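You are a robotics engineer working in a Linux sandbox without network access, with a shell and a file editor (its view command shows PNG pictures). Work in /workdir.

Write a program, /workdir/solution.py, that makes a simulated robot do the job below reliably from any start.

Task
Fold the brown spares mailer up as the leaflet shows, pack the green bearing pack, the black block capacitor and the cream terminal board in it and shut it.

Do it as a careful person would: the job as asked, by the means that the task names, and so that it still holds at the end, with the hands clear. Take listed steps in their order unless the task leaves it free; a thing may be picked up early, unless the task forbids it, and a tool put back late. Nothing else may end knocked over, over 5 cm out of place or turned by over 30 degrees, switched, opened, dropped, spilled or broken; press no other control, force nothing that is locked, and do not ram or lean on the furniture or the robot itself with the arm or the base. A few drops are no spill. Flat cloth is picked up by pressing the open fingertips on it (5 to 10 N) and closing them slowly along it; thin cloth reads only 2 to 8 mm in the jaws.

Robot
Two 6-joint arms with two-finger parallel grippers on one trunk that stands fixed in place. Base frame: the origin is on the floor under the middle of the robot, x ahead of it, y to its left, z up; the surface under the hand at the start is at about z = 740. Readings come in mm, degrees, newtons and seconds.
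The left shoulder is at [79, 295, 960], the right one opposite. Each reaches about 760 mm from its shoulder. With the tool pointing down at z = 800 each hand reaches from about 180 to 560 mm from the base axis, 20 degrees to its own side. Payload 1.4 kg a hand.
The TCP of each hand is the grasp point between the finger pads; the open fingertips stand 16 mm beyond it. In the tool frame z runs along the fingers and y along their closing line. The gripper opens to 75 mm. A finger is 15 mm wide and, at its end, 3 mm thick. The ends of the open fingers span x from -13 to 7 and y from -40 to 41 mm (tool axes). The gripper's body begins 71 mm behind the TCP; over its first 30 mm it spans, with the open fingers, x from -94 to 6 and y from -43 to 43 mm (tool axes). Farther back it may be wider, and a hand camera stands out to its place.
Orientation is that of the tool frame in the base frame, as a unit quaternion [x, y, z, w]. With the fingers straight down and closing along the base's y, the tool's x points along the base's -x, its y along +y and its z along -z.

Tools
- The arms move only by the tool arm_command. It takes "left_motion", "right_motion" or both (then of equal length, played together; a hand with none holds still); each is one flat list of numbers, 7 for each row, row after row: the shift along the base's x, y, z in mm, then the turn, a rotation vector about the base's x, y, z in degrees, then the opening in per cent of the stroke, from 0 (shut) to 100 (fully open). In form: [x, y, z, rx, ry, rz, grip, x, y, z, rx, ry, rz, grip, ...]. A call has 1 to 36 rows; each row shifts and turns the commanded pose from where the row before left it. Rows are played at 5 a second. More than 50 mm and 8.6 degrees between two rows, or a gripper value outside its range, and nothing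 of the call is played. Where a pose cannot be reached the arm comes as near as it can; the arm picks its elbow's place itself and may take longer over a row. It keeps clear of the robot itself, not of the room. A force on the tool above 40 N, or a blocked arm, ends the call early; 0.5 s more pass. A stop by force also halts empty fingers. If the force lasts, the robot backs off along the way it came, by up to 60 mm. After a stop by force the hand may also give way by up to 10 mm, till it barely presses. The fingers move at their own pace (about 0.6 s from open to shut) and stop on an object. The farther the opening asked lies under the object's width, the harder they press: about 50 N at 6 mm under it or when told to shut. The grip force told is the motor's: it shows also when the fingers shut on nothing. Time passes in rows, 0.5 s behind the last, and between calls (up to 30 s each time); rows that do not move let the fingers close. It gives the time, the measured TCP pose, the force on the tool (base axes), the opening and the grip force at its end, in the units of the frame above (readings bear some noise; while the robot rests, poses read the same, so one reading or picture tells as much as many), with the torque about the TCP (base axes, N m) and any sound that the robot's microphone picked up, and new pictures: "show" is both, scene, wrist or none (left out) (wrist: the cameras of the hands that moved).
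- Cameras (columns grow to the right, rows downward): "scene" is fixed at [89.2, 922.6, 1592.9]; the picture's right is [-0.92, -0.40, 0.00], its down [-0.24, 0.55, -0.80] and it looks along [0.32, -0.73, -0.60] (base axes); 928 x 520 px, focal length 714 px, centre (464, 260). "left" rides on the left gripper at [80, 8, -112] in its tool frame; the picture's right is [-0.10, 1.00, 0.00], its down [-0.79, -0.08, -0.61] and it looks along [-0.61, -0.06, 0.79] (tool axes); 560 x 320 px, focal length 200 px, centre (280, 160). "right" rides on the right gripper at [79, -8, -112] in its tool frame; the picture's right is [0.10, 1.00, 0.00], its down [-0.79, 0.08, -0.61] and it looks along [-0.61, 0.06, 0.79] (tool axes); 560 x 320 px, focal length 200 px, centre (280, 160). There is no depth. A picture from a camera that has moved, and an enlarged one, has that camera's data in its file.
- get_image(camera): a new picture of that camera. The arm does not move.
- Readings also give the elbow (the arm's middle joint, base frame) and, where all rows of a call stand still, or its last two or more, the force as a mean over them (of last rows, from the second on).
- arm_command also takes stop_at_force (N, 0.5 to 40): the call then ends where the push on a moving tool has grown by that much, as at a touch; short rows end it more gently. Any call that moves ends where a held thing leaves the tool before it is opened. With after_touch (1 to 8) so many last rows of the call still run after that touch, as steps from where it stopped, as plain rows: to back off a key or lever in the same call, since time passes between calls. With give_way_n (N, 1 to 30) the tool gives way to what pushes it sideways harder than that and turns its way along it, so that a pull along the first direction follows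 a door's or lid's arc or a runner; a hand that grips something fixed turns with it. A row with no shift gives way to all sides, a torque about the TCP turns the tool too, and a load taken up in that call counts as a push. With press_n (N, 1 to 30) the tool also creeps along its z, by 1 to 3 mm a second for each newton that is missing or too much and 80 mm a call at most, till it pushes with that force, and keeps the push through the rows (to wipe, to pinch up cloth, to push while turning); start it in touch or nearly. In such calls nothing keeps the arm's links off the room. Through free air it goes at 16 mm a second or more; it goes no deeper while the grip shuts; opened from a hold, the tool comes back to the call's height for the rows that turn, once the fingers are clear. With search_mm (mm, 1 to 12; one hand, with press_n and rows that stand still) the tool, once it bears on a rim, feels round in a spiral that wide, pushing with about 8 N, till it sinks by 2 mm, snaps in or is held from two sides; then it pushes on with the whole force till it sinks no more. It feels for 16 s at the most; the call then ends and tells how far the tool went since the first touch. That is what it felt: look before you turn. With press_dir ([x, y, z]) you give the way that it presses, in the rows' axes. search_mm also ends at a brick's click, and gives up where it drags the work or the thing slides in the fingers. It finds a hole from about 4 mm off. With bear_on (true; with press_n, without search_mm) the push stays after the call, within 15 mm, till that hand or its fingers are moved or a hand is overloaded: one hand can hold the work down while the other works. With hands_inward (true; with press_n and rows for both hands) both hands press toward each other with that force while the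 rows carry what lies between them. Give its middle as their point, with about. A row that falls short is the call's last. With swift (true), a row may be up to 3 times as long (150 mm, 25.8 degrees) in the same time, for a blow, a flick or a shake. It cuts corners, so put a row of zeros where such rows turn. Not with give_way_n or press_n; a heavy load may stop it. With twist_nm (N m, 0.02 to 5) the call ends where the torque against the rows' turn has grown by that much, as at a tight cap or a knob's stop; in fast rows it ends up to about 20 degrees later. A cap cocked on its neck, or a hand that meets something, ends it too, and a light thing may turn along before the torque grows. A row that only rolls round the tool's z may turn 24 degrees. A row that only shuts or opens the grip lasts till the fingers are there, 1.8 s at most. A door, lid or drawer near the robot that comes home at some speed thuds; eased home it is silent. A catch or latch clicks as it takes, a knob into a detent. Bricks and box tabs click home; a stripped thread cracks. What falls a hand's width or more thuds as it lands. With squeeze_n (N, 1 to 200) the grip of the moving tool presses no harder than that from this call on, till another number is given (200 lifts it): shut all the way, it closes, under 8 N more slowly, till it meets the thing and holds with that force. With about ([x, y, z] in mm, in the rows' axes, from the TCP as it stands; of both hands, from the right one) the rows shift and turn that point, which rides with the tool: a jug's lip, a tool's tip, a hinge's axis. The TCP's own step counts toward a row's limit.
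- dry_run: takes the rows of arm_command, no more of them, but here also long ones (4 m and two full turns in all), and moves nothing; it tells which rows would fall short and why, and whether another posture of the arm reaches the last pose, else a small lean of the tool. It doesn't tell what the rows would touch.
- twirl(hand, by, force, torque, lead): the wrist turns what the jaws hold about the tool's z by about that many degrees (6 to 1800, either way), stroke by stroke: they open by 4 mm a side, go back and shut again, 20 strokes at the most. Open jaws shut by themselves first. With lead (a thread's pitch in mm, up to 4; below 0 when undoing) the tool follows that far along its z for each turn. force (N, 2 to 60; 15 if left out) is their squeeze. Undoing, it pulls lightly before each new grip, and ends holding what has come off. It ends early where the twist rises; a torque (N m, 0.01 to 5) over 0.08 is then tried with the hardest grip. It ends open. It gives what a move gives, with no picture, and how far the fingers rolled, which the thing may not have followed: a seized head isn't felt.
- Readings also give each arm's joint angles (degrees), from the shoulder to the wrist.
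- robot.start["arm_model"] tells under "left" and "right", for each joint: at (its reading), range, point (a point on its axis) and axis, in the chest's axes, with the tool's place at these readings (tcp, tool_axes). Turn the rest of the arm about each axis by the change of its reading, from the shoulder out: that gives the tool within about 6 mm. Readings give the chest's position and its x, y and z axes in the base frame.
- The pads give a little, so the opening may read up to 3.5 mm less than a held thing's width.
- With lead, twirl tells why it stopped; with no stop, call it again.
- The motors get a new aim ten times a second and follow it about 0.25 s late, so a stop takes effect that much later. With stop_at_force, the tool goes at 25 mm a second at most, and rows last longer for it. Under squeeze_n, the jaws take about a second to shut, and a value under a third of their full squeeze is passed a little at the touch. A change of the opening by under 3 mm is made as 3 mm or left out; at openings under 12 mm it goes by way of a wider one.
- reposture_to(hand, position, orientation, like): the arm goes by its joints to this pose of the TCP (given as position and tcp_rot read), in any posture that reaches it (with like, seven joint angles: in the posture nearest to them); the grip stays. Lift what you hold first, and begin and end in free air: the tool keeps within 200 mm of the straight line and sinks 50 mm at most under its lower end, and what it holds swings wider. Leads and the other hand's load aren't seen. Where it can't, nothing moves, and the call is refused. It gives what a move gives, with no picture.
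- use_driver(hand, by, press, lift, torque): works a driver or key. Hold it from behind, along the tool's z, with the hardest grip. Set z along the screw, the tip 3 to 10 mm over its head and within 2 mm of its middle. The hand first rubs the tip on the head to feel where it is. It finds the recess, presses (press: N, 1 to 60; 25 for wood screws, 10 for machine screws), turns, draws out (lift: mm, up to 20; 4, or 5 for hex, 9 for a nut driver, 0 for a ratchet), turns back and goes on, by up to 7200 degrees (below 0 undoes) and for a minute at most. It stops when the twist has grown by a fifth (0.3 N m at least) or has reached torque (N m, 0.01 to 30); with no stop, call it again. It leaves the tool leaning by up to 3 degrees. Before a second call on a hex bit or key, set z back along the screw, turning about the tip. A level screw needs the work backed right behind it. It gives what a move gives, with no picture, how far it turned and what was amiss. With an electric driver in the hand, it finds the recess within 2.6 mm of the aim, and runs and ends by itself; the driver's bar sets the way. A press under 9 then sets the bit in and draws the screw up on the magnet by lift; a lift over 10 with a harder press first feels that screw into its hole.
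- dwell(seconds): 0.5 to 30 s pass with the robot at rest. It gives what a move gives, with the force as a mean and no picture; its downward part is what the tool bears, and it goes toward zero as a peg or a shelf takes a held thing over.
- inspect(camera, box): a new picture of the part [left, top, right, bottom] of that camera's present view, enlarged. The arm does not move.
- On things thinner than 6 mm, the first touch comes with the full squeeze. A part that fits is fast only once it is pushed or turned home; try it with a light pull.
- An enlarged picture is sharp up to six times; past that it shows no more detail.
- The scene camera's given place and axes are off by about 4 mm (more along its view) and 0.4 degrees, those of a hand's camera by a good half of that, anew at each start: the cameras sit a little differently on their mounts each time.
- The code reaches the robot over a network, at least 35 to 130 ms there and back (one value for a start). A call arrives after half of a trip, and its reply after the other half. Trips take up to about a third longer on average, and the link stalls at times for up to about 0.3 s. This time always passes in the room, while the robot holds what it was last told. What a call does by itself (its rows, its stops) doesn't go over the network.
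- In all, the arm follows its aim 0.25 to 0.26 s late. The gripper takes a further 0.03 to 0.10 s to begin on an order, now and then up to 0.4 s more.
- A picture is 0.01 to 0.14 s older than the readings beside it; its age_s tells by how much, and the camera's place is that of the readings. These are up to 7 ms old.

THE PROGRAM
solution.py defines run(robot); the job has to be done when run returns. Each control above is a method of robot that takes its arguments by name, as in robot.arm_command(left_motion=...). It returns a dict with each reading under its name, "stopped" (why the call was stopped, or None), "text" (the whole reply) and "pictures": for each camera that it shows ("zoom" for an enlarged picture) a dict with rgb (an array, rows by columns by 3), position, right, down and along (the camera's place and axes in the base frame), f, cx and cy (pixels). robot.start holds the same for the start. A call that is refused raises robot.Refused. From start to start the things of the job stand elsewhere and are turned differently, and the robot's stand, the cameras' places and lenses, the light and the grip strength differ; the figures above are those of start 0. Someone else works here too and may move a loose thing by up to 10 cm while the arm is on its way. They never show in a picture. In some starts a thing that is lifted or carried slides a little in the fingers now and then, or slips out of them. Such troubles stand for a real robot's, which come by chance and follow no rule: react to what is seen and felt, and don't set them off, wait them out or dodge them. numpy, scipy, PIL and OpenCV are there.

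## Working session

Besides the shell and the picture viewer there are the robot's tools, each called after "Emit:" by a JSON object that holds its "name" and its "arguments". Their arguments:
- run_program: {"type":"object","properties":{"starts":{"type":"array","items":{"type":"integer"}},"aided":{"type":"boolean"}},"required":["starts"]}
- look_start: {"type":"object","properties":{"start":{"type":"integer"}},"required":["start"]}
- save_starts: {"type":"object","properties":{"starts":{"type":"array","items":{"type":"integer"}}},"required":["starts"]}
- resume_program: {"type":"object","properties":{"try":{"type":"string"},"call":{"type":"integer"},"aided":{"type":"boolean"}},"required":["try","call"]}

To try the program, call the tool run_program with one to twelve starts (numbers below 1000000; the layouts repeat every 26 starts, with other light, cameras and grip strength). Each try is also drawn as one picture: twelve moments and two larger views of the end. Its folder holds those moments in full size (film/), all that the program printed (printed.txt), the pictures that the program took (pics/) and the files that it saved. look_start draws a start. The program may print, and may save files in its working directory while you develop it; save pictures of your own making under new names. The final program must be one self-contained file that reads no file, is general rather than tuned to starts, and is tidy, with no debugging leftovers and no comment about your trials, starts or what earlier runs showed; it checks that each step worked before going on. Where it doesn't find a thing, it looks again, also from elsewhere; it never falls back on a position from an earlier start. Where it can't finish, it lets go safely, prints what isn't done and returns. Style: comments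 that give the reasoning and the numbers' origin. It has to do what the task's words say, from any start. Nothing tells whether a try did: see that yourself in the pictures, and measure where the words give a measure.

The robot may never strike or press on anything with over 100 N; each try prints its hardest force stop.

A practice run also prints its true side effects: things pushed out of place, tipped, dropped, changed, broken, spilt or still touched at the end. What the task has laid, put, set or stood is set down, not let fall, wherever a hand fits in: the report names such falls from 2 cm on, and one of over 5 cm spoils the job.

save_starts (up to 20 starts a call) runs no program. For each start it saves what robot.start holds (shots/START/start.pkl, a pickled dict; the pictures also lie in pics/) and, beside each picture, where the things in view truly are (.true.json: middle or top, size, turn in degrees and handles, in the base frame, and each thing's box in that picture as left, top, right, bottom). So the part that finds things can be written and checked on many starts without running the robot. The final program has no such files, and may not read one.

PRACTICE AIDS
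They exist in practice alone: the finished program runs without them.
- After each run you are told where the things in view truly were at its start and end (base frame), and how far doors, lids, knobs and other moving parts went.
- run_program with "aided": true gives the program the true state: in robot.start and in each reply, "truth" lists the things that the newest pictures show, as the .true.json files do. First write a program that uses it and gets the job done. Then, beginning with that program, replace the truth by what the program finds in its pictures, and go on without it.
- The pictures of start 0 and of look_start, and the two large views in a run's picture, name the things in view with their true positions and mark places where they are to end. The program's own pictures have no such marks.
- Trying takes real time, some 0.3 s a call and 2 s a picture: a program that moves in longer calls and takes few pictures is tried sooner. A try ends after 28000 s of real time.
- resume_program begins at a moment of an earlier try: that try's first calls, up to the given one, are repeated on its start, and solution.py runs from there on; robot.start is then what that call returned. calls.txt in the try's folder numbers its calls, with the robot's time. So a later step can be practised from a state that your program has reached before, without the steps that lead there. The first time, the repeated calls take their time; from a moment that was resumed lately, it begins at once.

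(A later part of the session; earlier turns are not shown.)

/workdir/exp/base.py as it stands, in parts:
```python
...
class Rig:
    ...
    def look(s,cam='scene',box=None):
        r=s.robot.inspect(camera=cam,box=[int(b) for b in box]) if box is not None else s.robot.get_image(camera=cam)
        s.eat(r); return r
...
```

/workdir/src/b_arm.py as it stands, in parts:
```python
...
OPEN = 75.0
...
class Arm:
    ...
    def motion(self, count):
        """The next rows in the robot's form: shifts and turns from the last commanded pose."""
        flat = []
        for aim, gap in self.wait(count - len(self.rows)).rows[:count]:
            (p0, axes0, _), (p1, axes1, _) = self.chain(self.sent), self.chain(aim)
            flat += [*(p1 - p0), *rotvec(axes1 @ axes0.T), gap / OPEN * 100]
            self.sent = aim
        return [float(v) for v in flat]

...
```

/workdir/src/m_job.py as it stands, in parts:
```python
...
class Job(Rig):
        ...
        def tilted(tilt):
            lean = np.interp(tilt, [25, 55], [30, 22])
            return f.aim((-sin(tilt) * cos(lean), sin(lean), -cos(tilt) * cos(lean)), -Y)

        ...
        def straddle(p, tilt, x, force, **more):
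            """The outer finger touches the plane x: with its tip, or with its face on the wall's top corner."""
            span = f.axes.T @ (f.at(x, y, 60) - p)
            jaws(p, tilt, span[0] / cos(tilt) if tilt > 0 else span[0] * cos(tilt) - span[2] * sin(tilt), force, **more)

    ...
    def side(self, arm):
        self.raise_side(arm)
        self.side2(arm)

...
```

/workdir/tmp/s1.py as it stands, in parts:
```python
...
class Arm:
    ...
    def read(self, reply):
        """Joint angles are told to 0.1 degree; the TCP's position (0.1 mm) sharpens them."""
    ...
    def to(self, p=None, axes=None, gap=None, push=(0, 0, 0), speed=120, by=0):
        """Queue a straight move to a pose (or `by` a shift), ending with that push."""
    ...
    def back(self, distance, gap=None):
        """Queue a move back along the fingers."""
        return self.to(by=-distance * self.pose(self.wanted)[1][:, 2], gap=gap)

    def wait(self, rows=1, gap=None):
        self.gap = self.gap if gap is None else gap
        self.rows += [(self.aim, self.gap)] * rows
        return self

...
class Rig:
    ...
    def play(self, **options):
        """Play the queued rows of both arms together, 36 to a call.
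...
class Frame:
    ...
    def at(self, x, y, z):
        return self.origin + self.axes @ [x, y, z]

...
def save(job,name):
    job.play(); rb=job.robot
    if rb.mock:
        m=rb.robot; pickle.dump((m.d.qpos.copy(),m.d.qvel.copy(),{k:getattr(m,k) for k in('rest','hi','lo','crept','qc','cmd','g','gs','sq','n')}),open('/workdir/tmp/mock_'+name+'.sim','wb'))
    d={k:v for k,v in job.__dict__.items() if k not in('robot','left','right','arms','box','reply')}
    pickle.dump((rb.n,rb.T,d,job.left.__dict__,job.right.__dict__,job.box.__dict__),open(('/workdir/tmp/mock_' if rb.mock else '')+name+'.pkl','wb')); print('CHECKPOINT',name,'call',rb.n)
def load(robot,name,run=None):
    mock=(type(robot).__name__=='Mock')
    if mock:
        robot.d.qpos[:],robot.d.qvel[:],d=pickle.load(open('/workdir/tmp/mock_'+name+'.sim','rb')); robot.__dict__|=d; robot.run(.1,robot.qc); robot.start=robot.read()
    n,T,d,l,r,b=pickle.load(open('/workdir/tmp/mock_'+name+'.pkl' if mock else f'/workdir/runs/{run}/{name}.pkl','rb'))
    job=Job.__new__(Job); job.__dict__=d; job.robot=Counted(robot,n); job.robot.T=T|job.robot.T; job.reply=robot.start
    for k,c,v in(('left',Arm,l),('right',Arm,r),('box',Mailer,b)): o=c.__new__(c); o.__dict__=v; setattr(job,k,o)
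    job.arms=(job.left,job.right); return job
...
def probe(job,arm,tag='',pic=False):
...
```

```bash
cd /workdir && cat src/c_mailer.py src/dev.py b.sh mk.sh t/a.py t/c.py
```

```text
# ----------------------------------------------------------------------------------- the mailer

# The die-cut, measured on pictures of the flat blank. Creases, from the middle of the base:
WALL, EAR, OUTER, TOP, INNER, LID, WING, TUCK = 56.5, 85.0, 88.4, 146.3, 153.1, 114.5, 77.0, 224.0
EAR_END, INNER_END = 137.3, 209.0
SIDES = {1: "right ", -1: "left "}


def die_cut():
    """Each panel, parents first: its parent, a point and the direction of its crease (folding up
    is positive) and its outline, anticlockwise on the flat blank."""
    def both(half):
        return half + [(-x, y) for x, y in reversed(half)]

    panels = {
        "base": (None, (0, 0), (1, 0), both([(OUTER, -WALL), (OUTER, WALL)])),
        "front wall": ("base", (0, -WALL), (-1, 0), both([(EAR, -114.3), (EAR, -WALL)])),
        "back wall": ("base", (0, WALL), (1, 0), both([(EAR, WALL), (EAR, LID)])),
        "lid": ("back wall", (0, LID), (1, 0), both([(WING, LID), (WING, TUCK)])),
        "tuck": ("lid", (0, TUCK), (1, 0), both([(72.3, TUCK), (72.3, 254), (70.6, 262.4),
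                                                 (65.9, 269.6), (58.7, 274.3), (50.3, 276)])),
    }
    ear = [(EAR, 60), (133.3, 60), (EAR_END, 64), (EAR_END, 96.4), (112.5, 110.4), (EAR, 112.4)]
    right = {
        "front ear": ("front wall", EAR, [(x, -y) for x, y in reversed(ear)]),
        "back ear": ("back wall", EAR, ear),
        "outer wall": ("base", OUTER, [(OUTER, -57.9), (TOP, -57.9), (TOP, 57.9), (OUTER, 57.9)]),
        "wall top": ("outer wall", TOP, [(TOP, -54), (INNER, -54), (INNER, 54), (TOP, 54)]),
        "inner wall": ("wall top", INNER,
                       [(INNER, -54), (INNER_END, -50.8), (INNER_END, 50.8), (INNER, 54)]),
        "lid wing": ("lid", WING, [(WING, 117.3), (85, 118.8), (93, 122.5), (101, 128.5), (109, 138),
                                   (125.8, 163.5), (125.8, 200.5), (WING, 217.5)]),
    }
    for side, prefix in SIDES.items():
        for name, (parent, crease, outline) in right.items():
            panels[prefix + name] = (prefix + parent if parent in right else parent,
                                     (side * crease, 0), (0, -side),
                                     [(side * x, y) for x, y in outline[::side]])
    return {name: (parent, np.array([*point, 0.0]), np.array([*axis, 0.0]),
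                   np.array([(x, y, 0.0) for x, y in outline]))
            for name, (parent, point, axis, outline) in panels.items()}


PANELS = die_cut()


class Frame:
    """The mailer's frame as one hand sees it: x runs out to that hand's side, so one description
    of a move serves both hands."""

    def __init__(self, centre, yaw, side=1):
        self.origin = np.array([*centre, TABLE])
        self.axes = turn(Z, yaw) * [side, 1, 1]

    def at(self, x, y, z):
        return self.origin + self.axes @ [x, y, z]

    def way(self, x, y, z):
        return self.axes @ [x, y, z]

    def aim(self, along, camera):
        return attitude(self.way(*along), self.way(*camera))


class Mailer:
    """Where the mailer lies and how far each crease is folded."""

    def __init__(self, centre, yaw):
        self.centre, self.yaw = np.array(centre, float), yaw
        self.angles = {name: 0.0 for name in PANELS if name != "base"}

    def frame(self, arm):
        return Frame(self.centre, self.yaw, arm.side)


# ======== development only
import pickle, sys
np.set_printoptions(precision=1, suppress=True, linewidth=200)
CAL18={'left':([0.15,1.34,-0.84,-4.78,1.45,-2.22],[-22.5,-1.44,5.5]),'right':([-0.84,-0.01,0.63,1.57,0.31,0.26],[5.5,4.16,0.71])}
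class Counted:
    def __init__(s,robot,n=0): s.robot=robot; s.n=n; s.start=robot.start; s.Refused=robot.Refused; s.mock=(type(robot).__name__=='Mock'); s.T={}; s.eat(robot.start)
    def eat(s,r):
        s.seen=set()
        for t in r.get('truth') or []: n=t['name'].replace('brown spares mailer ',''); s.T[n]=t; s.seen.add(n)
    def __getattr__(s,k):
        f=getattr(s.robot,k)
        def call(**kw):
            s.n+=1; r=f(**kw); s.eat(r)
            for l in r['text'].split('\n'):
                if l=='taken' or 'cx and cy' in l or 'stops so far' in l: continue
                if ':' not in l or 'reach' in l or 'stop' in l or 'sound' in l or 'heard' in l: print('  !!',s.n,l[:200])
            return r
        return call
def short(n): return ''.join(w[0] for w in n.split()).upper() if ' ' in n else n
def tell(job,tag=''):
    rb=job.robot; T=rb.T; m=T['brown spares mailer']
    print(f"[{tag}] c{rb.n} t{job.reply['t']:.0f} box({m['centre'][0]:.0f},{m['centre'][1]:.0f},{m['yaw']:.0f},tilt{m['tilt']:.0f})",' '.join(f"{short(n)}{t['now']:.0f}" for n,t in sorted(T.items()) if 'now' in t and n in rb.seen and abs(t['now']-rb.__dict__.setdefault('told',{}).get(n,0))>1.4))
    rb.told|={n:t['now'] for n,t in T.items() if 'now' in t and n in rb.seen and abs(t['now']-rb.told.get(n,0))>1.4}
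    if rb.mock:
        h=rb.robot.report()
        if h: print(f'      f{len(rb.robot.film)-1} hits:',h)
def truth_look(job,tag='',cam='scene'):
    job.play()
    if not job.robot.mock:
        c=job.robot.__dict__.setdefault('cam',pickle.load(open('/workdir/shots/18/start.pkl','rb'))['pictures']['scene'])
        v=np.r_[job.box.centre+[30,0],790]-c['position']; u=[c['cx']+c['f']*(v@c['right'])/(v@c['along']),c['cy']+c['f']*(v@c['down'])/(v@c['along'])]
        r=job.robot.inspect(camera='scene',box=[int(u[0]-150),int(u[1]-120),int(u[0]+150),int(u[1]+105)])
        if not r.get('truth'): print('no truth in zoom'); job.robot.get_image(camera='scene')
        im=cv2.putText(r['pictures']['zoom']['rgb'][...,::-1].copy(),f'{job.robot.n} {tag}',(5,40),0,1.4,(0,255,255),2); cv2.imwrite(f'z{job.robot.n:03d}.png',im)
    T=job.robot.T; m=T['brown spares mailer']; job.box.centre=np.array(m['centre'][:2],float); job.box.yaw=m['yaw']
    for n in job.box.angles:
        if n in T: job.box.angles[n]=T[n]['now']
    tell(job,tag)
def save(job,name):
    job.play(); rb=job.robot
    if rb.mock:
        m=rb.robot; pickle.dump((m.d.qpos.copy(),m.d.qvel.copy(),{k:getattr(m,k) for k in('rest','hi','lo','crept','qc','cmd','g','gs','sq','n')}),open('/workdir/tmp/mock_'+name+'.sim','wb'))
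    d={k:v for k,v in job.__dict__.items() if k not in('robot','left','right','arms','box','reply')}
    pickle.dump((rb.n,rb.T,d,job.left.__dict__,job.right.__dict__,job.box.__dict__),open(('/workdir/tmp/mock_' if rb.mock else '')+name+'.pkl','wb')); print('CHECKPOINT',name,'call',rb.n)
def load(robot,name,run=None):
    mock=(type(robot).__name__=='Mock')
    if mock:
        robot.d.qpos[:],robot.d.qvel[:],d=pickle.load(open('/workdir/tmp/mock_'+name+'.sim','rb')); robot.__dict__|=d; robot.run(.1,robot.qc); robot.start=robot.read()
    n,T,d,l,r,b=pickle.load(open('/workdir/tmp/mock_'+name+'.pkl' if mock else f'/workdir/runs/{run}/{name}.pkl','rb'))
    job=Job.__new__(Job); job.__dict__=d; job.robot=Counted(robot,n); job.robot.T=T|job.robot.T; job.reply=robot.start
    for k,c,v in(('left',Arm,l),('right',Arm,r),('box',Mailer,b)): o=c.__new__(c); o.__dict__=v; setattr(job,k,o)
    job.arms=(job.left,job.right); return job
def begin(robot):
    job=Job(Counted(robot)); m=job.robot.T['brown spares mailer']; job.box=Mailer(m['centre'][:2],m['yaw']); job.edge=(robot.edge if job.robot.mock else 330)
    for a in job.arms: a.offset,a.shift=map(np.array,CAL18[a.name])
    return job
Job.look=truth_look
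Job.tell=lambda job,tag='': (job.play(),tell(job,tag))

def probe(job,arm,tag='',pic=False):
    job.play(); c=job.box.centre.copy(),job.box.yaw
    if not job.robot.mock:
        I=[]; seen=set()
        for cam in ((arm.name,job.other(arm).name) if pic is True else pic or ()):
            I.append(job.robot.get_image(camera=cam)['pictures'][cam]['rgb'][...,::-1]); seen|=job.robot.seen
        I=[cv2.resize(i,(560,320)) for i in I]
        job.robot.seen=seen; cv2.imwrite(f'z{job.robot.n:03d}.png',np.vstack(I))
    tell(job,tag)
    m=job.robot.T['brown spares mailer']; f=Frame(m['centre'][:2],m['yaw'],arm.side); job.box.centre,job.box.yaw=c
    for a in (arm,):
        J=a.chain(a.q+a.offset,TIP)[2]; lag=np.where(a.heading>0,a.friction[1],a.friction[0])*(a.heading!=0)
        tau=np.radians(a.aim-a.q-lag)*STIFFNESS; w=1/(STIFFNESS*np.abs(FRICTION).mean(0)); F=np.linalg.lstsq(J[:3].T/1000*w[:,None],tau*w,rcond=None)[0]
        print('     ',a.name[0],'tip',f.axes.T@(a.pose()[0]-f.origin),'miss',f.axes.T@a.miss(),'F',f.axes.T@F,'read',-f.axes.T@np.array(job.reply[a.name+'_wrist_force']),*(('dq',a.wanted-a.q) if a is arm else ()))
Job.probe=probe
#!/bin/bash
# b.sh main.py : build a development solution.py
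cd /workdir; cat src/[a-z]_*.py src/dev.py $1 > solution.py
#!/bin/bash
# mk.sh main.py "mock args"
cd /workdir; cat src/[a-z]_*.py src/dev.py $1 > tmp/s1.py; OMP_NUM_THREADS=1 timeout 550 python3 mock/go.py "$2" tmp/s1.py
def run(robot):
    job=load(robot,'prop','043_start18')
    job.side2(job.left); save(job,'s1')
def run(robot):
    job=begin(robot); job.rest(job.left); job.rest(job.right); job.play(); job.hold_inside(job.right); job.prop(job.left,-1); job.unprop(job.left,-1); job.side(job.left)
```

```bash
cd /workdir && cat src/m_job.py
```

```text
# -------------------------------------------------------------------------------------- the job

# Places on the right half of the flat blank's rim that a fingertip can push, with the bearing of
# the inward normal there.
RIM = [(40, -114.3, 90), (75, -114.3, 90), (137.3, -80, 180), (165, -53.3, 90), (190, -52, 90),
       (209, 0, 180), (212, 30, 180), (212, -30, 180), (165, 53.3, 270), (190, 52, 270),
       (137.3, 80, 180), (125.8, 182, 180), (105, 207.7, 251), (72.3, 245, 180), (30, 276, 270)]
CENTROID = 47j      # of the die-cut's area; points in the plane are complex numbers here
GYRATION = 135.0    # the mean lever of the table's friction about it


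def heading(angle):
    return np.exp(1j * np.radians(angle))


def pushes():
    """Contact, inward normal, pole and turn of each push tried. While the fingertip sticks to the
    rim, friction's ellipsoidal limit surface makes the blank turn about a pole fixed in it."""
    found = []
    for x, y, bearing in RIM + [(-x, y, 180 - bearing) for x, y, bearing in RIM]:
        for slant in (-20, 0, 20):
            contact, force = complex(x, y), heading(bearing + slant)
            rate = (np.conj(contact - CENTROID) * force).imag / GYRATION ** 2
            pole = CENTROID + 1j * force / rate
            found += [(contact, heading(bearing), pole, np.sign(rate) * length / abs(contact - pole))
                      for length in (8, 16, 30, 50, 80, 120, 170)]
    contact, normal, pole, angle = np.array(found).T
    return contact, normal, pole, angle.real


class Job(Rig):
    def rest(self, arm, gap=None):
        """Queue the way to where this hand waits, high beside the mailer, its camera on it."""
        arm.swing(np.array([250, -arm.side * 215, TABLE + 200]),
                  attitude([0.1, arm.side * 0.1, -1], [-1, -arm.side * 0.9, 0]), gap)

    def lift(self, arm, height=90):
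        """Queue the way straight up to this height over the table."""
        arm.to(by=Z * max(0, TABLE + height - arm.pose(arm.wanted)[0][2]), speed=200)

    # ---- bringing the blank in front of the robot

    def ranked_pushes(self, goal):
        """The pushes in the order of their worth, looking three pushes ahead."""
        contact, _, pole, angle = pushes()
        feet = np.array([complex(*arm.points[0][:2]) for arm in self.arms])
        centre, yaw = np.array([complex(*self.box.centre)]), np.array([heading(self.box.yaw)])
        start = centre + yaw * CENTROID
        first, total = np.arange(len(pole))[None], 0
        for weight in (1, 1.5, 2):
            centre, yaw = centre[:, None], yaw[:, None]
            path = [centre + yaw * (pole + (contact - pole) * np.exp(1j * angle * part))
                    for part in (0, 0.5, 1)]
            centre, yaw = centre + yaw * pole * (1 - np.exp(1j * angle)), yaw * np.exp(1j * angle)
            middle = centre + yaw * CENTROID
            span = np.abs(np.array(path)[..., None] - feet)
            fine = ((np.real(path).min(0) > self.edge + 15)
                    & ((span.max(0) < 570) & (span.min(0) > 230)).any(-1)
                    & (middle.real > min(self.edge + 80, start.real))
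                    & (middle.real < max(self.edge + 190, start.real))
                    & (np.abs(middle.imag) < max(70, np.abs(start.imag))))
            off = middle - goal - heading(-90) * CENTROID
            cost = np.sqrt(off.real ** 2 + 0.3 * off.imag ** 2 + (150 * np.angle(yaw * 1j)) ** 2)
            total = np.where(fine, total + weight * np.maximum(cost, 4), np.inf).ravel()
            best = np.argsort(total)[:3000 if weight == 2 else 250]
            first, total = np.broadcast_to(first, fine.shape).ravel()[best, None], total[best, None]
            centre, yaw = centre.ravel()[best], yaw.ravel()[best]
        return list(dict.fromkeys(first[np.isfinite(total)]))

    def push_blank(self, goal):
        """One push at the rim, with the shut fingertips sliding on the table."""
        centre, yaw = complex(*self.box.centre), heading(self.box.yaw)
        for index in self.ranked_pushes(goal)[:40]:
            contact, normal, pole, angle = (column[index] for column in pushes())
            track = [contact - 18 * normal] + [pole + (contact - 4 * normal - pole) * np.exp(1j * a)
                                               for a in np.linspace(0, angle, 5)]
            track = [np.array([p.real, p.imag, TABLE]) for p in centre + yaw * np.array(track)]
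            for lean in (5, 15, 25, 35):
                for arm in sorted(self.arms, key=lambda a: np.linalg.norm(a.points[0] - track[3])):
                    out = unit((track[3] - arm.points[0]) * [1, 1, 0])
                    axes = attitude(out * sin(lean) - Z * cos(lean), -out)
                    if all(arm.reaches(p, axes) for p in (track[0] + 60 * Z, track[0], track[3],
                                                         track[5], track[5] + 90 * Z)):
                        print('   push',arm.name,contact,lean,'-> %.0f %.0f %.0f'%((q:=centre+yaw*pole*(1-np.exp(1j*angle))).real,q.imag,self.box.yaw+np.degrees(angle)))
                        return self.slide_tip(arm, [p + lowest(axes) * Z for p in track], axes)
        raise Stuck("no hand reaches a rim of the blank to push it into place")

    def slide_tip(self, arm, track, axes):
        self.rest(self.other(arm))
        if arm.pose(arm.wanted)[0][2] > TABLE + 150:
            self.meet()
        arm.swing(track[0] + 60 * Z, axes, gap=0).to(track[0] + 8 * Z)
        self.settle(arm, 3)
        arm.to(track[0], speed=40).to(push=-6 * Z)
        for a, b in zip(track, track[1:]):
            arm.to(b, push=-6 * Z + 5 * unit(b - a), speed=70)
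        arm.wait(1).to(push=-4 * Z).to(by=3 * Z - 3 * unit(track[-1] - track[-2]))
        self.lift(arm)
        self.play()

    def place_blank(self):
        """Turn the front wall toward the robot, where both hands reach all of the mailer."""
        goal = complex(403, 0)
        for _ in range(25):
            off = complex(*self.box.centre) - goal
            if abs(off.real) < 8 and abs(off.imag) < 22 and abs(wrap(self.box.yaw + 90)) < 5:
                return
            self.push_blank(goal)
            self.look()
        raise Stuck("the blank could not be pushed into place")

    # ---- folding

    def prise(self, arm, crease, out, width, least=0, top=34, squeeze=13, force=20):
        """Start a flap that lies flat on the table, so that a fingertip fits under it.

        The open jaws straddle it: one fingertip bears on the card behind the crease, the other
        stands on the table at the flap's rim. They close gently, and a quick roll about the first
        carries the rim up by friction. At 34 degrees the crease keeps some 15.
        """
        f = self.box.frame(arm)
        behind = OPEN - width - 7
        pivot = f.at(*crease, CARD) - behind * f.way(*out)
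        out, ahead = f.way(*out), f.way(out[1], out[0], 0)

        def across(roll):
            return out * cos(roll) + Z * sin(roll)

        def pose(roll, gap, lean):
            axes = attitude(across(roll - 90) * cos(lean) + ahead * sin(lean), -ahead)
            return pivot + 5 * sin(lean) * Z + across(roll) * gap / 2, axes

        def bearing(roll, gap):
            """20 N down, borne by the inner fingertip."""
            return np.r_[-force * Z, np.cross(across(roll) * gap / 2, force * Z)]

        lean = next((lean for lean in range(least, 41, 5)
                     if arm.reaches(*pose(top, 65, lean)) and arm.reaches(*pose(-3, OPEN, lean))), 40)
        print('lean', lean)
        p, axes = pose(-3, OPEN, lean)
        arm.swing(p + 50 * Z - 20 * ahead, axes, OPEN).to(p + 8 * Z, speed=80)
        self.settle(arm)
        arm.to(p, speed=30).to(push=-4 * Z).to(push=bearing(-3, 0.4 * OPEN))
        self.play()
        arm.to(gap=61, push=bearing(-3, 0.7 * OPEN)).wait(3)
        self.play(squeeze_n=squeeze)
        print('gap', arm.opening, 'miss', arm.miss())
        for roll in np.linspace(0, top, 7)[1:]:
            gap = np.sqrt(width ** 2 - (behind * sin(roll)) ** 2) + behind * cos(roll)
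            arm.to(*pose(roll, gap, lean), gap=45, push=bearing(roll, gap))
        arm.wait(1)
        self.look('rolled')
        print('gap', arm.opening)
        arm.wait(2, OPEN).to().to(by=5 * out + 15 * Z).to(p + 60 * Z - 20 * ahead, axes)
        self.play(squeeze_n=200)

    def press(self, arm, p, axes, force=14):
        """Queue the shut fingertips down on the card at p, to hold it."""
        p = p + lowest(axes) * Z
        arm.swing(p + 75 * Z, axes, 0).to(p + 6 * Z).to(p, speed=30).to(push=-force * Z)

    def hold(self, holder, x, y, along, camera):
        f = self.box.frame(holder)
        self.press(holder, f.at(x, y, CARD), f.aim(along, camera))

    def release(self, arm):
        """Queue both hands away from the mailer, the holding one last."""
        holder = self.other(arm)
        self.lift(arm, 130)
        self.meet()
        self.rest(arm)
        holder.to().to(by=90 * unit(Z - holder.pose(holder.wanted)[1][:, 2]))
        self.rest(holder)

    def slip_under(self, arm, entry, inside, axes, hover=3, drag=1.5):
        """Slide the shut fingertips under a prised flap, from `entry` on the table to `inside`.

        A tilted finger that is pushed along the table digs in, so it feels the table first and
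        then keeps 3 to 5 mm above it.
        """
        level = lowest(axes) * Z
        arm.swing(entry + level + 55 * Z, axes, 0).to(entry + level + 7 * Z)
        self.settle(arm, 2.5)
        arm.to(entry + level - Z, speed=40).to(push=-4 * Z)
        self.play()
        felt = arm.pose()[0][2] + 0.7 - TABLE      # 4 N bend the arm by 0.7 mm unseen
        print('felt', felt - level[2])
        if felt > level[2] - 5:                    # else the entry lies beyond the table's edge
            level = felt * Z
        arm.to(entry + level + hover * Z)
        self.settle(arm, 1.2)
        print('hover miss', arm.miss())
        arm.to(inside + level + (hover + np.linalg.norm(inside - entry) / 20) * Z, speed=50, push=drag * unit(inside - entry))
        self.look('under')
        print('under miss', arm.miss())

    def crease_back(self, arm, top=140, hold=8):
        f = self.box.frame(arm)

        def pose(angle, radius, x, rise, bearing, off=6):
            p = f.at(x, WALL + radius * cos(angle) + off * sin(angle),
                     CARD / 2 + radius * sin(angle) - off * cos(angle))
            return p, f.aim((-cos(rise) * cos(bearing), cos(rise) * sin(bearing), -sin(rise)), -Y)

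        self.slip_under(arm, f.at(137, 160, 0), f.at(92, 156, 0), pose(0, 0, 0, 35, 26)[1])
        for stop in ((14, 99, 92, 31, 24), (28, 98, 92, 27, 18), (42, 97, 92, 24, 12), (56, 96, 92, 22, 6), (70, 95, 92, 22, 0)):
            arm.to(*pose(*stop), push=2 * f.way(0, -sin(stop[0]), cos(stop[0])))
        arm.to(*pose(45, 92, 96, 24, 5)).to(*pose(28, 86, 100, 25, 8)).to(*pose(14, 78, 100, 27, 10))
        arm.to(*pose(15, 76, 62, 27, 10))
        for stop in ((30, 74, 62, 25, 6), (48, 73, 64, 23, 0), (66, 72, 66, 22, -5), (84, 70, 66, 22, -8), (88, 42, 66, 22, -8)):
            arm.to(*pose(*stop), push=2 * f.way(0, -sin(stop[0]), cos(stop[0])))
        for angle in np.linspace(100, top, 6):
            arm.to(*pose(angle, 44, 66, 26, 0), push=angle / 30 * f.way(0, -sin(angle), cos(angle)))
        self.insist(arm, hold)
        for angle in np.linspace(top, 68, 5)[1:]:
            arm.to(*pose(angle, 40, 66, 22, 0))
        arm.to(by=f.way(85, 0, 15))

    def crease_front(self, arm, top=148, hold=9, x=40):
        f = self.box.frame(arm)

        def axes(angle):
            return f.aim((-np.interp(angle, [30, 100], [0.2, 0.7]), np.interp(angle, [20, 75], [0.52, 0.85]), -1), X)

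        def arc(angle, radius=44, off=5):
            return f.at(x, -WALL - radius * cos(angle) - off * sin(angle),
                        CARD / 2 + radius * sin(angle) - off * cos(angle))

        self.slip_under(arm, f.at(x, -121, 0), f.at(x, -112, 0), axes(0), 1.5, 0)
        for angle, y, z in ((20, -111.5, 9), (32, -107.5, 20), (45, -99, 31), (60, -86, 41), (75, -73, 47), (90, -61, 49)):
            push = (2.2 + angle / 35) * f.way(0, sin(angle), cos(angle)) + max(0, 1.5 - angle / 50) * f.way(0, cos(angle), -sin(angle))
            arm.to(f.at(x, y, z), axes(angle), push=push, speed=60)
        for angle in np.linspace(102, top, 5):
            arm.to(arc(angle, 46), axes(angle), push=5 * f.way(0, sin(angle), cos(angle)))
        self.insist(arm, hold)
        for angle in np.linspace(top, 70, 5)[1:]:
            arm.to(arc(angle))

    def insist(self, arm, seconds):
        """Push harder till the fingertips are where they are wanted, and stay: a crease that is
        held takes more set."""
        self.play()
        for _ in range(3):
            way = unit(arm.push[:3])
            short = arm.miss() @ way
            print('short', short, 'push', arm.push[:3])
            if short < 2.5:
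                break
            arm.to(push=arm.push[:3] + way * min(3, 0.3 * short))
            self.play()
        self.look('flat')
        self.take(self.robot.dwell(seconds=seconds))
        if seconds > 6: self.look('held')

    def walls(self):
        arm, holder = self.right, self.left
        self.prise(arm, (45, -WALL), -Y, 57.8, squeeze=13, force=18)
        self.look('prised')
        self.prise(arm, (WING, 174), X, 48.8, top=30, squeeze=12, force=15)
        self.look('prised'); save(self, 'prised')
        self.back_wall(); save(self, 'back')
        self.front_wall()

    def back_wall(self):
        self.hold(self.left, 10, -3, (-0.15, 0.85, -1), X)
        self.crease_back(self.right)
        self.release(self.right)
        self.look('back done')

    def front_wall(self):
        self.hold(self.left, 25, 16, (-0.7, 0.16, -1), X)
        self.crease_front(self.right)
        self.release(self.right)
        self.look('front done')

    def hold_inside(self, holder):
        self.hold(holder, 28, -8, (-0.3, 0.55, -1), -Y)

    def fold_ear(self, arm, end, top=155, hold=5):
        f = self.box.frame(arm)
        bearing = 16 if end > 0 else 5
        axes = f.aim((-cos(20) * cos(bearing), cos(20) * sin(bearing), -sin(20)), -Y)

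        def arc(angle, radius=38, off=8):
            return f.at(EAR + radius * cos(angle) + off * sin(angle),
                        end * (WALL - radius * sin(angle) + off * cos(angle)), 20)

        start = arc(-36, 44)
        arm.swing(start + f.way(45, 0, 35), axes, 0).to(start + f.way(35, 0, 0))
        self.settle(arm, 3)
        arm.to(start)
        for angle in np.linspace(0, top, 9):
            arm.to(arc(angle), push=angle / 200 * f.way(-sin(angle), -end * cos(angle), 0))
        self.insist(arm, hold)
        for angle in (130, 105, 80):
            arm.to(arc(angle))
        arm.to(by=f.way(60, 0, 10))

    def ears(self, arm):
        self.fold_ear(arm, 1)
        self.fold_ear(arm, -1)
        self.lift(arm, 70)

    def prop(self, arm, end):
        f = self.box.frame(arm)
        axes = f.aim((-2.2, 0.1, -1), -Y) if end > 0 else f.aim((-1, 0.5, -1), X - Y)
        arm.swing(f.at(165, 0, 85), axes, 0).to(f.at(165, end * 95, 60)).to(f.at(62, end * 90, 42))
        self.settle(arm, 3)
        arm.to(f.at(62, end * 63 - 1, 42), push=f.way(0, -1.2 * end, 0), speed=60).wait(2)

    def unprop(self, arm, end):
        f = self.box.frame(arm)
        arm.to(f.at(66, end * 85, 42)).to(f.at(165, end * 95, 70))

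    def side_tools(self, arm, y=-14, radius=38):
        f = self.box.frame(arm)

        def ray(angle):
            return f.way(cos(angle), 0, sin(angle))

        def tilted(tilt):
            lean = np.interp(tilt, [25, 55], [30, 22])
            return f.aim((-sin(tilt) * cos(lean), sin(lean), -cos(tilt) * cos(lean)), -Y)

        def contact(outer, inner):
            """Where the fingertip's face bears on the inner wall. While the wall is flatter than the finger, its rim rides on the finger."""
            way = outer + inner
            steep, rest = max(way, 42), INNER_END - INNER - radius
            return (f.at(OUTER, y, CARD / 2) + (TOP - OUTER) * ray(outer) + (INNER - TOP) * ray(outer + np.interp(inner, [0, 50, 120, 150], [0, 16, 75, 92]))
                    + (radius + rest) * ray(way) - rest * ray(steep) + 3.5 * ray(steep - 90))

        def jaws(p, tilt, gap, force, couple=0, shut=None):
            axes = tilted(tilt)
            middle = p + gap / 2 * ray(-tilt)
            moment = np.cross(p - middle, force) + couple * np.cross(ray(0), ray(90))
            arm.to(middle, axes, gap if shut is None else shut, speed=70, push=np.r_[force, moment])

        def straddle(p, tilt, x, force, **more):
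            """The outer finger touches the plane x: with its tip, or with its face on the wall's top corner."""
            span = f.axes.T @ (f.at(x, y, 60) - p)
            jaws(p, tilt, span[0] / cos(tilt) if tilt > 0 else span[0] * cos(tilt) - span[2] * sin(tilt), force, **more)

        return f, y, ray, tilted, contact, jaws, straddle

    def raise_side(self, arm):
        f, y, ray, tilted, contact, jaws, straddle = self.side_tools(arm)
        self.slip_under(arm, f.at(220, y, 0), f.at(195, y, 0), tilted(55), 1.5)
        for outer, inner, gap in ((10, 20, 0), (20, 22, 0), (30, 24, 20), (40, 26, 45), (52, 28, 68), (66, 30, 70), (78, 34, 70)):
            jaws(contact(outer, inner), 56, gap, (1 + outer / 100) * ray(outer + inner / 2 + 90))
        for outer, inner, x, z, inward, down in ((90, 36, 108, 34, 2.4, 1.5), (91, 52, 102, 32, 2, 2.5), (91, 70, 97, 31, 1.1, 3.3), (90, 86, 94, 30, 0.5, 3.8)):
            p = contact(outer, inner)
            span = p - f.at(x, y, z)
            gap = np.linalg.norm(span)
            jaws(p, np.degrees(np.arcsin(span[2] / gap)), gap, inward * ray(180) - down * Z)
        self.meet()
        holder = self.other(arm)
        holder.to().back(95)
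        self.prop(holder, 1)
        self.look('propped'); save(self, 'prop')

    def close_side(self, arm):
        f, y, ray, tilted, contact, jaws, straddle = self.side_tools(arm)
        for inner, tilt, x in ((102, 22, 93), (118, 10, 92), (132, 0, 91), (145, -7, 91), (157, -12, 90.5)):
            straddle(contact(89, inner), tilt, x, -4.5 * Z)
        self.probe(arm, 'rolled', [arm.name])
        for x, z, tilt in ((69, 24, -10), (74, 26, -6), (80, 28, 0)):
            straddle(f.at(x, y, z), tilt, 90, -4 * Z, shut=0)
        arm.wait(3)
        self.play(squeeze_n=22)
        print('opening', arm.opening)
        self.probe(arm, 'pinched', [arm.name])
        for z, tilt in ((26.5, -7), (25, -14), (23, -21)):
            straddle(f.at(80, y, z), tilt, 90, -9 * Z, shut=0, couple=400)
            self.play()
            print('opening', arm.opening)
            self.probe(arm, f'down {tilt}', [arm.name])
        self.unprop(self.other(arm), 1)
        self.play()
        straddle(f.at(72, y, 27), -12, 100, -2 * Z)
        self.play(squeeze_n=200)
        self.probe(arm, 'opened', [arm.name])
        straddle(f.at(55, y, 32), 0, 115, 0 * Z)
        arm.back(70)

    def prise_side(self, arm, least=20, top=36):
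        self.prise(arm, (INNER, -10), X, INNER_END - INNER, least, top, squeeze=14, force=16)
        self.look('prised')

    def sides(self):
        self.hold_inside(self.left)
        self.ears(self.right)
        self.prise_side(self.right)
        self.release(self.right)
        self.look('ears'); save(self, 'ears1')
        self.sides2()

    def sides2(self):
        self.hold_inside(self.right)
        self.ears(self.left)
        self.prise_side(self.left)
        self.prop(self.left, -1)
        self.unprop(self.left, -1)
        self.look('square'); save(self, 'square')
        self.side(self.left)

    def side(self, arm):
        self.raise_side(arm)
        self.side2(arm)

    def side2(self, arm):
        self.close_side(arm)
        self.lift(arm, 130)
        for hand in self.arms:
            self.rest(hand)
        self.look('side')
```

```bash
cd /workdir && python3 - <<'E'
s=open('src/m_job.py').read()
s=s.replace("""        straddle(f.at(72, y, 27), -12, 100, -2 * Z)
        self.play(squeeze_n=200)
        self.probe(arm, 'opened', [arm.name])
        straddle(f.at(55, y, 32), 0, 115, 0 * Z)
        arm.back(70)
""","""        arm.wait(3, 36)
        self.play()
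        arm.to(axes=tilted(-8))
        self.play(squeeze_n=200)
        self.probe(arm, 'opened', [arm.name, 'scene'])
        straddle(f.at(55, y, 32), 0, 115, 0 * Z)
        arm.back(70)
""")
s=s.replace("self.look('propped'); save(self, 'prop')","self.look('propped'); save(self, 'prop' + arm.name)")
open('src/m_job.py','w').write(s)
E
cat > t/a.py <<'E'
def run(robot):
    job=load(robot,'square','043_start18')
    job.side(job.left); save(job,'s1')
E
./b.sh t/a.py; tail -5 runs/043_start18/calls.txt; cat zm.py
```

```text
172 319.9 s get_image
173 320.0 s get_image
174 322.7 s arm_command
175 327.4 s arm_command
176 327.5 s inspect
#!/usr/bin/env python3
# zm.py run cols crop(l,t,r,b as fractions) numbers... -> tmp/m.png
import sys,cv2,numpy as np,glob
run=glob.glob(f'/workdir/runs/{int(sys.argv[1]):03d}_*')[0]; cols=int(sys.argv[2]); l,t,r,b=eval(sys.argv[3]); C=[]
for n in sys.argv[4:]:
    i=cv2.imread(f'{run}/z{int(n):03d}.png'); h,w=i.shape[:2]; c=i[int(h*t):int(h*b),int(w*l):int(w*r)]; k=1320/cols/c.shape[1]
    c=(255*(cv2.resize(c,None,fx=k,fy=k,interpolation=cv2.INTER_CUBIC)/255.)**.7).astype('u1'); C.append(cv2.putText(c,n,(3,18),0,.6,(0,255,255),2))
C+=[C[0]*0]*(-len(C)%cols); cv2.imwrite('/workdir/tmp/m.png',np.vstack([np.hstack(C[i:i+cols]) for i in range(0,len(C),cols)]))
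```

Emit:
{"name": "resume_program", "arguments": {"try": "043_start18", "call": 120, "aided": true}}

```text
start 18: the program crashed; ended at 259 s after 7 calls; force stops 0; side effects: sp box is still touched; sp box left inner is still touched; picture: runs/044_start18/film.png
truly, at the start (base frame, mm): brown spares mailer middle [469.0, -72.0, 741.0], turned -87.0 degrees; green bearing pack middle [523.0, 262.0, 749.0], turned -70.0 degrees; brown spares mailer inside top [473.0, -72.0, 743.0], turned -87.0 degrees; black block capacitor middle [696.0, 104.0, 750.0], turned 13.0 degrees; cream terminal board middle [407.0, -386.0, 751.0], turned -152.0 degrees; brown spares mailer right front ear middle [391.0, -186.0, 741.0], turned to -0.0 degrees (shut 90.0, open 0.0); brown spares mailer front wall middle [384.0, -76.0, 741.0], turned to 0.0 degrees (shut 90.0, open 0.0); brown spares mailer right outer wall middle [475.0, -189.0, 741.0], turned to -0.0 degrees (shut 90.0, open 0.0); brown spares mailer left front ear middle [380.0, 33.0, 741.0], turned to -0.0 degrees (shut 90.0, open 0.0); brown spares mailer right wall top middle [477.0, -222.0, 741.0], turned to 0.0 degrees (shut 90.0, open 0.0); brown spares mailer right inner wall middle [478.0, -254.0, 741.0], turned to 0.0 degrees (shut 90.0, open 0.0); brown spares mailer left outer wall middle [463.0, 45.0, 741.0], turned to -0.0 degrees (shut 90.0, open 0.0); brown spares mailer right back ear middle [559.0, -178.0, 741.0], turned to 0.0 degrees (shut 90.0, open 0.0); brown spares mailer back wall middle [555.0, -68.0, 741.0], turned to -0.0 degrees (shut 90.0, open 0.0); brown spares mailer left wall top middle [462.0, 78.0, 741.0], turned to 0.0 degrees (shut 90.0, open 0.0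); brown spares mailer left inner wall middle [460.0, 109.0, 741.0], turned to 0.0 degrees (shut 90.0, open 0.0)
truly, at the end (base frame, mm): brown spares mailer middle [417.0, -4.0, 741.0], turned -86.0 degrees; green bearing pack middle [523.0, 263.0, 749.0], turned -70.0 degrees; black block capacitor middle [697.0, 124.0, 750.0], turned -4.0 degrees; cream terminal board middle [407.0, -386.0, 751.0], turned -152.0 degrees; brown spares mailer left inner wall middle [404.0, 175.0, 758.0], turned to 17.8 degrees (shut 90.0, open 0.0); brown spares mailer front wall middle [360.0, -8.0, 770.0], turned to 89.0 degrees (shut 90.0, open 0.0); brown spares mailer right front ear middle [391.0, -94.0, 770.0], turned to 82.8 degrees (shut 90.0, open 0.0); brown spares mailer left wall top middle [406.0, 146.0, 745.0], turned to 2.9 degrees (shut 90.0, open 0.0); brown spares mailer right back ear middle [463.0, -87.0, 775.0], turned to 86.3 degrees (shut 90.0, open 0.0); brown spares mailer right outer wall middle [425.0, -121.0, 742.0], turned to 0.0 degrees (shut 90.0, open 0.0); brown spares mailer back wall middle [481.0, 1.0, 769.0], turned to 73.5 degrees (shut 90.0, open 0.0); brown spares mailer left outer wall middle [408.0, 113.0, 743.0], turned to 3.6 degrees (shut 90.0, open 0.0); brown spares mailer right wall top middle [428.0, -153.0, 742.0], turned to -0.2 degrees (shut 90.0, open 0.0); brown spares mailer left front ear middle [378.0, 80.0, 770.0], turned to 86.0 degrees (shut 90.0, open 0.0); brown spares mailer left back ear middle [451.0, 86.0, 775.0], turned to 85.4 degrees (shut 90.0, open 0.0); brown spares mailer lid middle [506.0, 3.0, 850.0], turned to -0.6 degrees (shut 90.0, open 0.0)
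truly, parts that move: brown spares mailer right front ear turns from 90 (shut) to 0 (open) degrees: -0 at the start, -36.9 to 143.2 on the way, 82.8 at the end; brown spares mailer front wall turns from 90 (shut) to 0 (open) degrees: 0 at the start, 0 to 149 on the way, 89 at the end; brown spares mailer right outer wall turns from 90 (shut) to 0 (open) degrees: -0 at the start, -0.1 to 0.2 on the way, 0 at the end; brown spares mailer left front ear turns from 90 (shut) to 0 (open) degrees: -0 at the start, -36.9 to 151.1 on the way, 86 at the end; brown spares mailer right wall top turns from 90 (shut) to 0 (open) degrees: 0 at the start, -0.2 to 4.2 on the way, -0.2 at the end; brown spares mailer right inner wall turns from 90 (shut) to 0 (open) degrees: 0 at the start, 0 to 36 on the way, 12.5 at the end; brown spares mailer left outer wall turns from 90 (shut) to 0 (open) degrees: -0 at the start, -0.1 to 3.6 on the way, 3.6 at the end; brown spares mailer right back ear turns from 90 (shut) to 0 (open) degrees: 0 at the start, -5.3 to 148.2 on the way, 86.3 at the end
felt -4.58840815107459
hover miss [-0.6 -0.9  0. ]
[under] c126 t259 box(417,-4,-86,tilt0) BW74 FW89 LBE85 LFE86 LIW18 LOW4 LWT3 RBE86 RFE83
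under miss [ 1.   2.7 -3.2]
Traceback (most recent call last):
  File "solution.py", line 899, in run
    job.side(job.left); save(job,'s1')
    ~~~~~~~~^^^^^^^^^^
  File "solution.py", line 813, in side
    self.raise_side(arm)
    ~~~~~~~~~~~~~~~^^^^^
  File "solution.py", line 762, in raise_side
    self.prop(holder, 1)
    ~~~~~~~~~^^^^^^^^^^^
  File "solution.py", line 712, in prop
    self.settle(arm, 3)
    ~~~~~~~~~~~^^^^^^^^
  File "solution.py", line 321, in settle
    self.play()
    ~~~~~~~~~^^
  File "solution.py", line 308, in play
    stop = self.take(self.robot.arm_command(**motions, **options))["stopped"]
                     ~~~~~~~~~~~~~~~~~~~~~~^^^^^^^^^^^^^^^^^^^^^^
  File "solution.py", line 835, in call
    s.n+=1; r=f(**kw); s.eat(r)
              ~^^^^^^
Refused: 101.93152620148653 is not a number from 0 to 100
```

```bash
cd /workdir && python3 - <<'E'
s=open('src/b_arm.py').read()
s=s.replace("gap / OPEN * 100]","np.clip(gap / OPEN, 0, 1) * 100]")
open('src/b_arm.py','w').write(s)
E
./b.sh t/a.py
```

```text
(no output)
```

Emit:
{"name": "resume_program", "arguments": {"try": "043_start18", "call": 120, "aided": true}}

```text
start 18: the program ran to its end; ended at 292 s after 29 calls; force stops 0; side effects: none; picture: runs/045_start18/film.png
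truly, at the start (base frame, mm): brown spares mailer middle [469.0, -72.0, 741.0], turned -87.0 degrees; green bearing pack middle [523.0, 262.0, 749.0], turned -70.0 degrees; brown spares mailer inside top [473.0, -72.0, 743.0], turned -87.0 degrees; black block capacitor middle [696.0, 104.0, 750.0], turned 13.0 degrees; cream terminal board middle [407.0, -386.0, 751.0], turned -152.0 degrees; brown spares mailer right front ear middle [391.0, -186.0, 741.0], turned to -0.0 degrees (shut 90.0, open 0.0); brown spares mailer front wall middle [384.0, -76.0, 741.0], turned to 0.0 degrees (shut 90.0, open 0.0); brown spares mailer right outer wall middle [475.0, -189.0, 741.0], turned to -0.0 degrees (shut 90.0, open 0.0); brown spares mailer left front ear middle [380.0, 33.0, 741.0], turned to -0.0 degrees (shut 90.0, open 0.0); brown spares mailer right wall top middle [477.0, -222.0, 741.0], turned to 0.0 degrees (shut 90.0, open 0.0); brown spares mailer right inner wall middle [478.0, -254.0, 741.0], turned to 0.0 degrees (shut 90.0, open 0.0); brown spares mailer left outer wall middle [463.0, 45.0, 741.0], turned to -0.0 degrees (shut 90.0, open 0.0); brown spares mailer right back ear middle [559.0, -178.0, 741.0], turned to 0.0 degrees (shut 90.0, open 0.0); brown spares mailer back wall middle [555.0, -68.0, 741.0], turned to -0.0 degrees (shut 90.0, open 0.0); brown spares mailer left wall top middle [462.0, 78.0, 741.0], turned to 0.0 degrees (shut 90.0, open 0.0); brown spares mailer left inner wall middle [460.0, 109.0, 741.0], turned to 0.0 degrees (shut 90.0, open 0.0)
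truly, at the end (base frame, mm): brown spares mailer middle [400.0, -2.0, 741.0], turned -95.0 degrees; green bearing pack middle [523.0, 263.0, 749.0], turned -70.0 degrees; brown spares mailer inside top [404.0, -2.0, 743.0], turned -95.0 degrees; black block capacitor middle [697.0, 124.0, 750.0], turned -4.0 degrees; cream terminal board middle [407.0, -386.0, 751.0], turned -152.0 degrees; brown spares mailer right lid wing middle [446.0, -104.0, 856.0], turned to 17.6 degrees (shut 90.0, open 0.0); brown spares mailer right inner wall middle [385.0, -182.0, 748.0], turned to 12.4 degrees (shut 90.0, open 0.0); brown spares mailer right front ear middle [360.0, -87.0, 770.0], turned to 82.4 degrees (shut 90.0, open 0.0); brown spares mailer left wall top middle [408.0, 83.0, 800.0], turned to 81.8 degrees (shut 90.0, open 0.0); brown spares mailer left front ear middle [375.0, 86.0, 770.0], turned to 89.5 degrees (shut 90.0, open 0.0); brown spares mailer right wall top middle [388.0, -151.0, 742.0], turned to -0.2 degrees (shut 90.0, open 0.0); brown spares mailer left lid wing middle [470.0, 91.0, 855.0], turned to 0.1 degrees (shut 90.0, open 0.0); brown spares mailer right outer wall middle [390.0, -119.0, 742.0], turned to 0.3 degrees (shut 90.0, open 0.0); brown spares mailer left outer wall middle [408.0, 86.0, 771.0], turned to 89.6 degrees (shut 90.0, open 0.0); brown spares mailer left inner wall middle [408.0, 79.0, 772.0], turned to 97.4 degrees (shut 90.0, open 0.0); brown spares mailer right back ear middle [426.0, -91.0, 770.0], turned to 85.9 degrees (shut 90.0, open 0.0)
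truly, parts that move: brown spares mailer right front ear turns from 90 (shut) to 0 (open) degrees: -0 at the start, -0 to 82.8 on the way, 82.4 at the end; brown spares mailer front wall turns from 90 (shut) to 0 (open) degrees: 0 at the start, 0 to 89 on the way, 87.6 at the end; brown spares mailer right outer wall turns from 90 (shut) to 0 (open) degrees: -0 at the start, -0 to 0.9 on the way, 0.3 at the end; brown spares mailer left front ear turns from 90 (shut) to 0 (open) degrees: -0 at the start, -0 to 90 on the way, 89.5 at the end; brown spares mailer right wall top turns from 90 (shut) to 0 (open) degrees: 0 at the start, -0.2 to 0 on the way, -0.2 at the end; brown spares mailer right inner wall turns from 90 (shut) to 0 (open) degrees: 0 at the start, 0 to 12.5 on the way, 12.4 at the end; brown spares mailer left outer wall turns from 90 (shut) to 0 (open) degrees: -0 at the start, -0 to 90.5 on the way, 89.6 at the end; brown spares mailer right back ear turns from 90 (shut) to 0 (open) degrees: 0 at the start, 0 to 86.3 on the way, 85.9 at the end
felt -4.41841610845694
hover miss [ 1.7  0.8 -1.2]
[under] c128 t260 box(417,-4,-86,tilt0) BW74 FW89 LBE85 LFE86 LIW17 LOW3 LWT2 RBE86 RFE83
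under miss [ 2.4  2.1 -1.9]
[propped] c132 t273 box(415,-4,-87,tilt0) BW90 LBE90 LFE90 LIW37 LOW90 LWT53 RLW18
CHECKPOINT propleft call 132
[rolled] c134 t276 box(414,-6,-90,tilt0) BW86 LIW64 LWT97
      l tip [ 79.7 -23.9  21.2] miss [1.6 6.7 8.2] F [ 0.8 -0.7  0.7] read [-4.1  3.  -2.6] dq [ 0.1 -0.6 -0.5  0.3  2.   0.1]
opening 12.9
[pinched] c136 t278 box(412,1,-90,tilt0) BW83 LIW105 LWT70
      l tip [ 83.5 -23.8  21.5] miss [-4.4  8.3  6.5] F [ 0.4 -0.8  0.4] read [ 2.6 -2.4  0.9] dq [ 0.2 -0.2 -0.9 -0.5  0.8  0.2]
  !! 137 heard: click, click
opening 11.9
[down -7] c138 t280 box(412,0,-90,tilt0) FW87 LIW100 LWT80
      l tip [ 87.2 -25.2  21. ] miss [-5.   9.7  6.4] F [ 1.5 -1.4 -2. ] read [ -6.8   5.6 -10.3] dq [ 0.2 -0.3 -0.7 -1.1  1.1  0.4]
opening 16.8
[down -14] c140 t282 box(412,0,-90,tilt0) 
      l tip [ 88.4 -25.9  20.8] miss [-4.5 10.3  6.4] F [ 0.9 -1.3 -0.3] read [-7.7  3.8 -9.9] dq [ 0.4 -0.2 -0.6 -1.4  1.9 -0.2]
opening 22.0
[down -21] c142 t283 box(412,0,-89,tilt0) LIW99 LWT82
      l tip [ 89.9 -25.2  20.5] miss [-3.9 11.   6.5] F [ 0.4 -0.7 -0.3] read [ -8.2   4.3 -10.6] dq [ 0.4 -0.1 -0.6 -1.5  2.4 -0.5]
[opened] c147 t288 box(400,-2,-95,tilt0) BW88
      l tip [86.2 -8.3 31.1] miss [ 0.9 -3.  -4.1] F [-0.   1.  -3.4] read [ 4.2 -4.4  1.4] dq [-0.2  0.2  0.5 -0.3 -0.8 -0.1]
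[side] c149 t292 box(400,-2,-95,tilt0) RIW12
CHECKPOINT s1 call 149
```

```bash
cd /workdir && ls runs/045_start18/ runs/045_start18/film; ./zm.py 45 2 "(0,0,1,1)" 132 149
```

```text
runs/045_start18/:
calls.txt
film
film.png
pics
printed.txt
propleft.pkl
s1.pkl
solution.py
z128.png
z132.png
z134.png
z136.png
z138.png
z140.png
z142.png
z147.png
z149.png

runs/045_start18/film:
00_251s.png
01_251s.png
02_269s.png
03_269s.png
04_269s.png
05_283s.png
06_283s.png
07_288s.png
08_288s.png
09_288s.png
10_292s.png
11_292s.png
```

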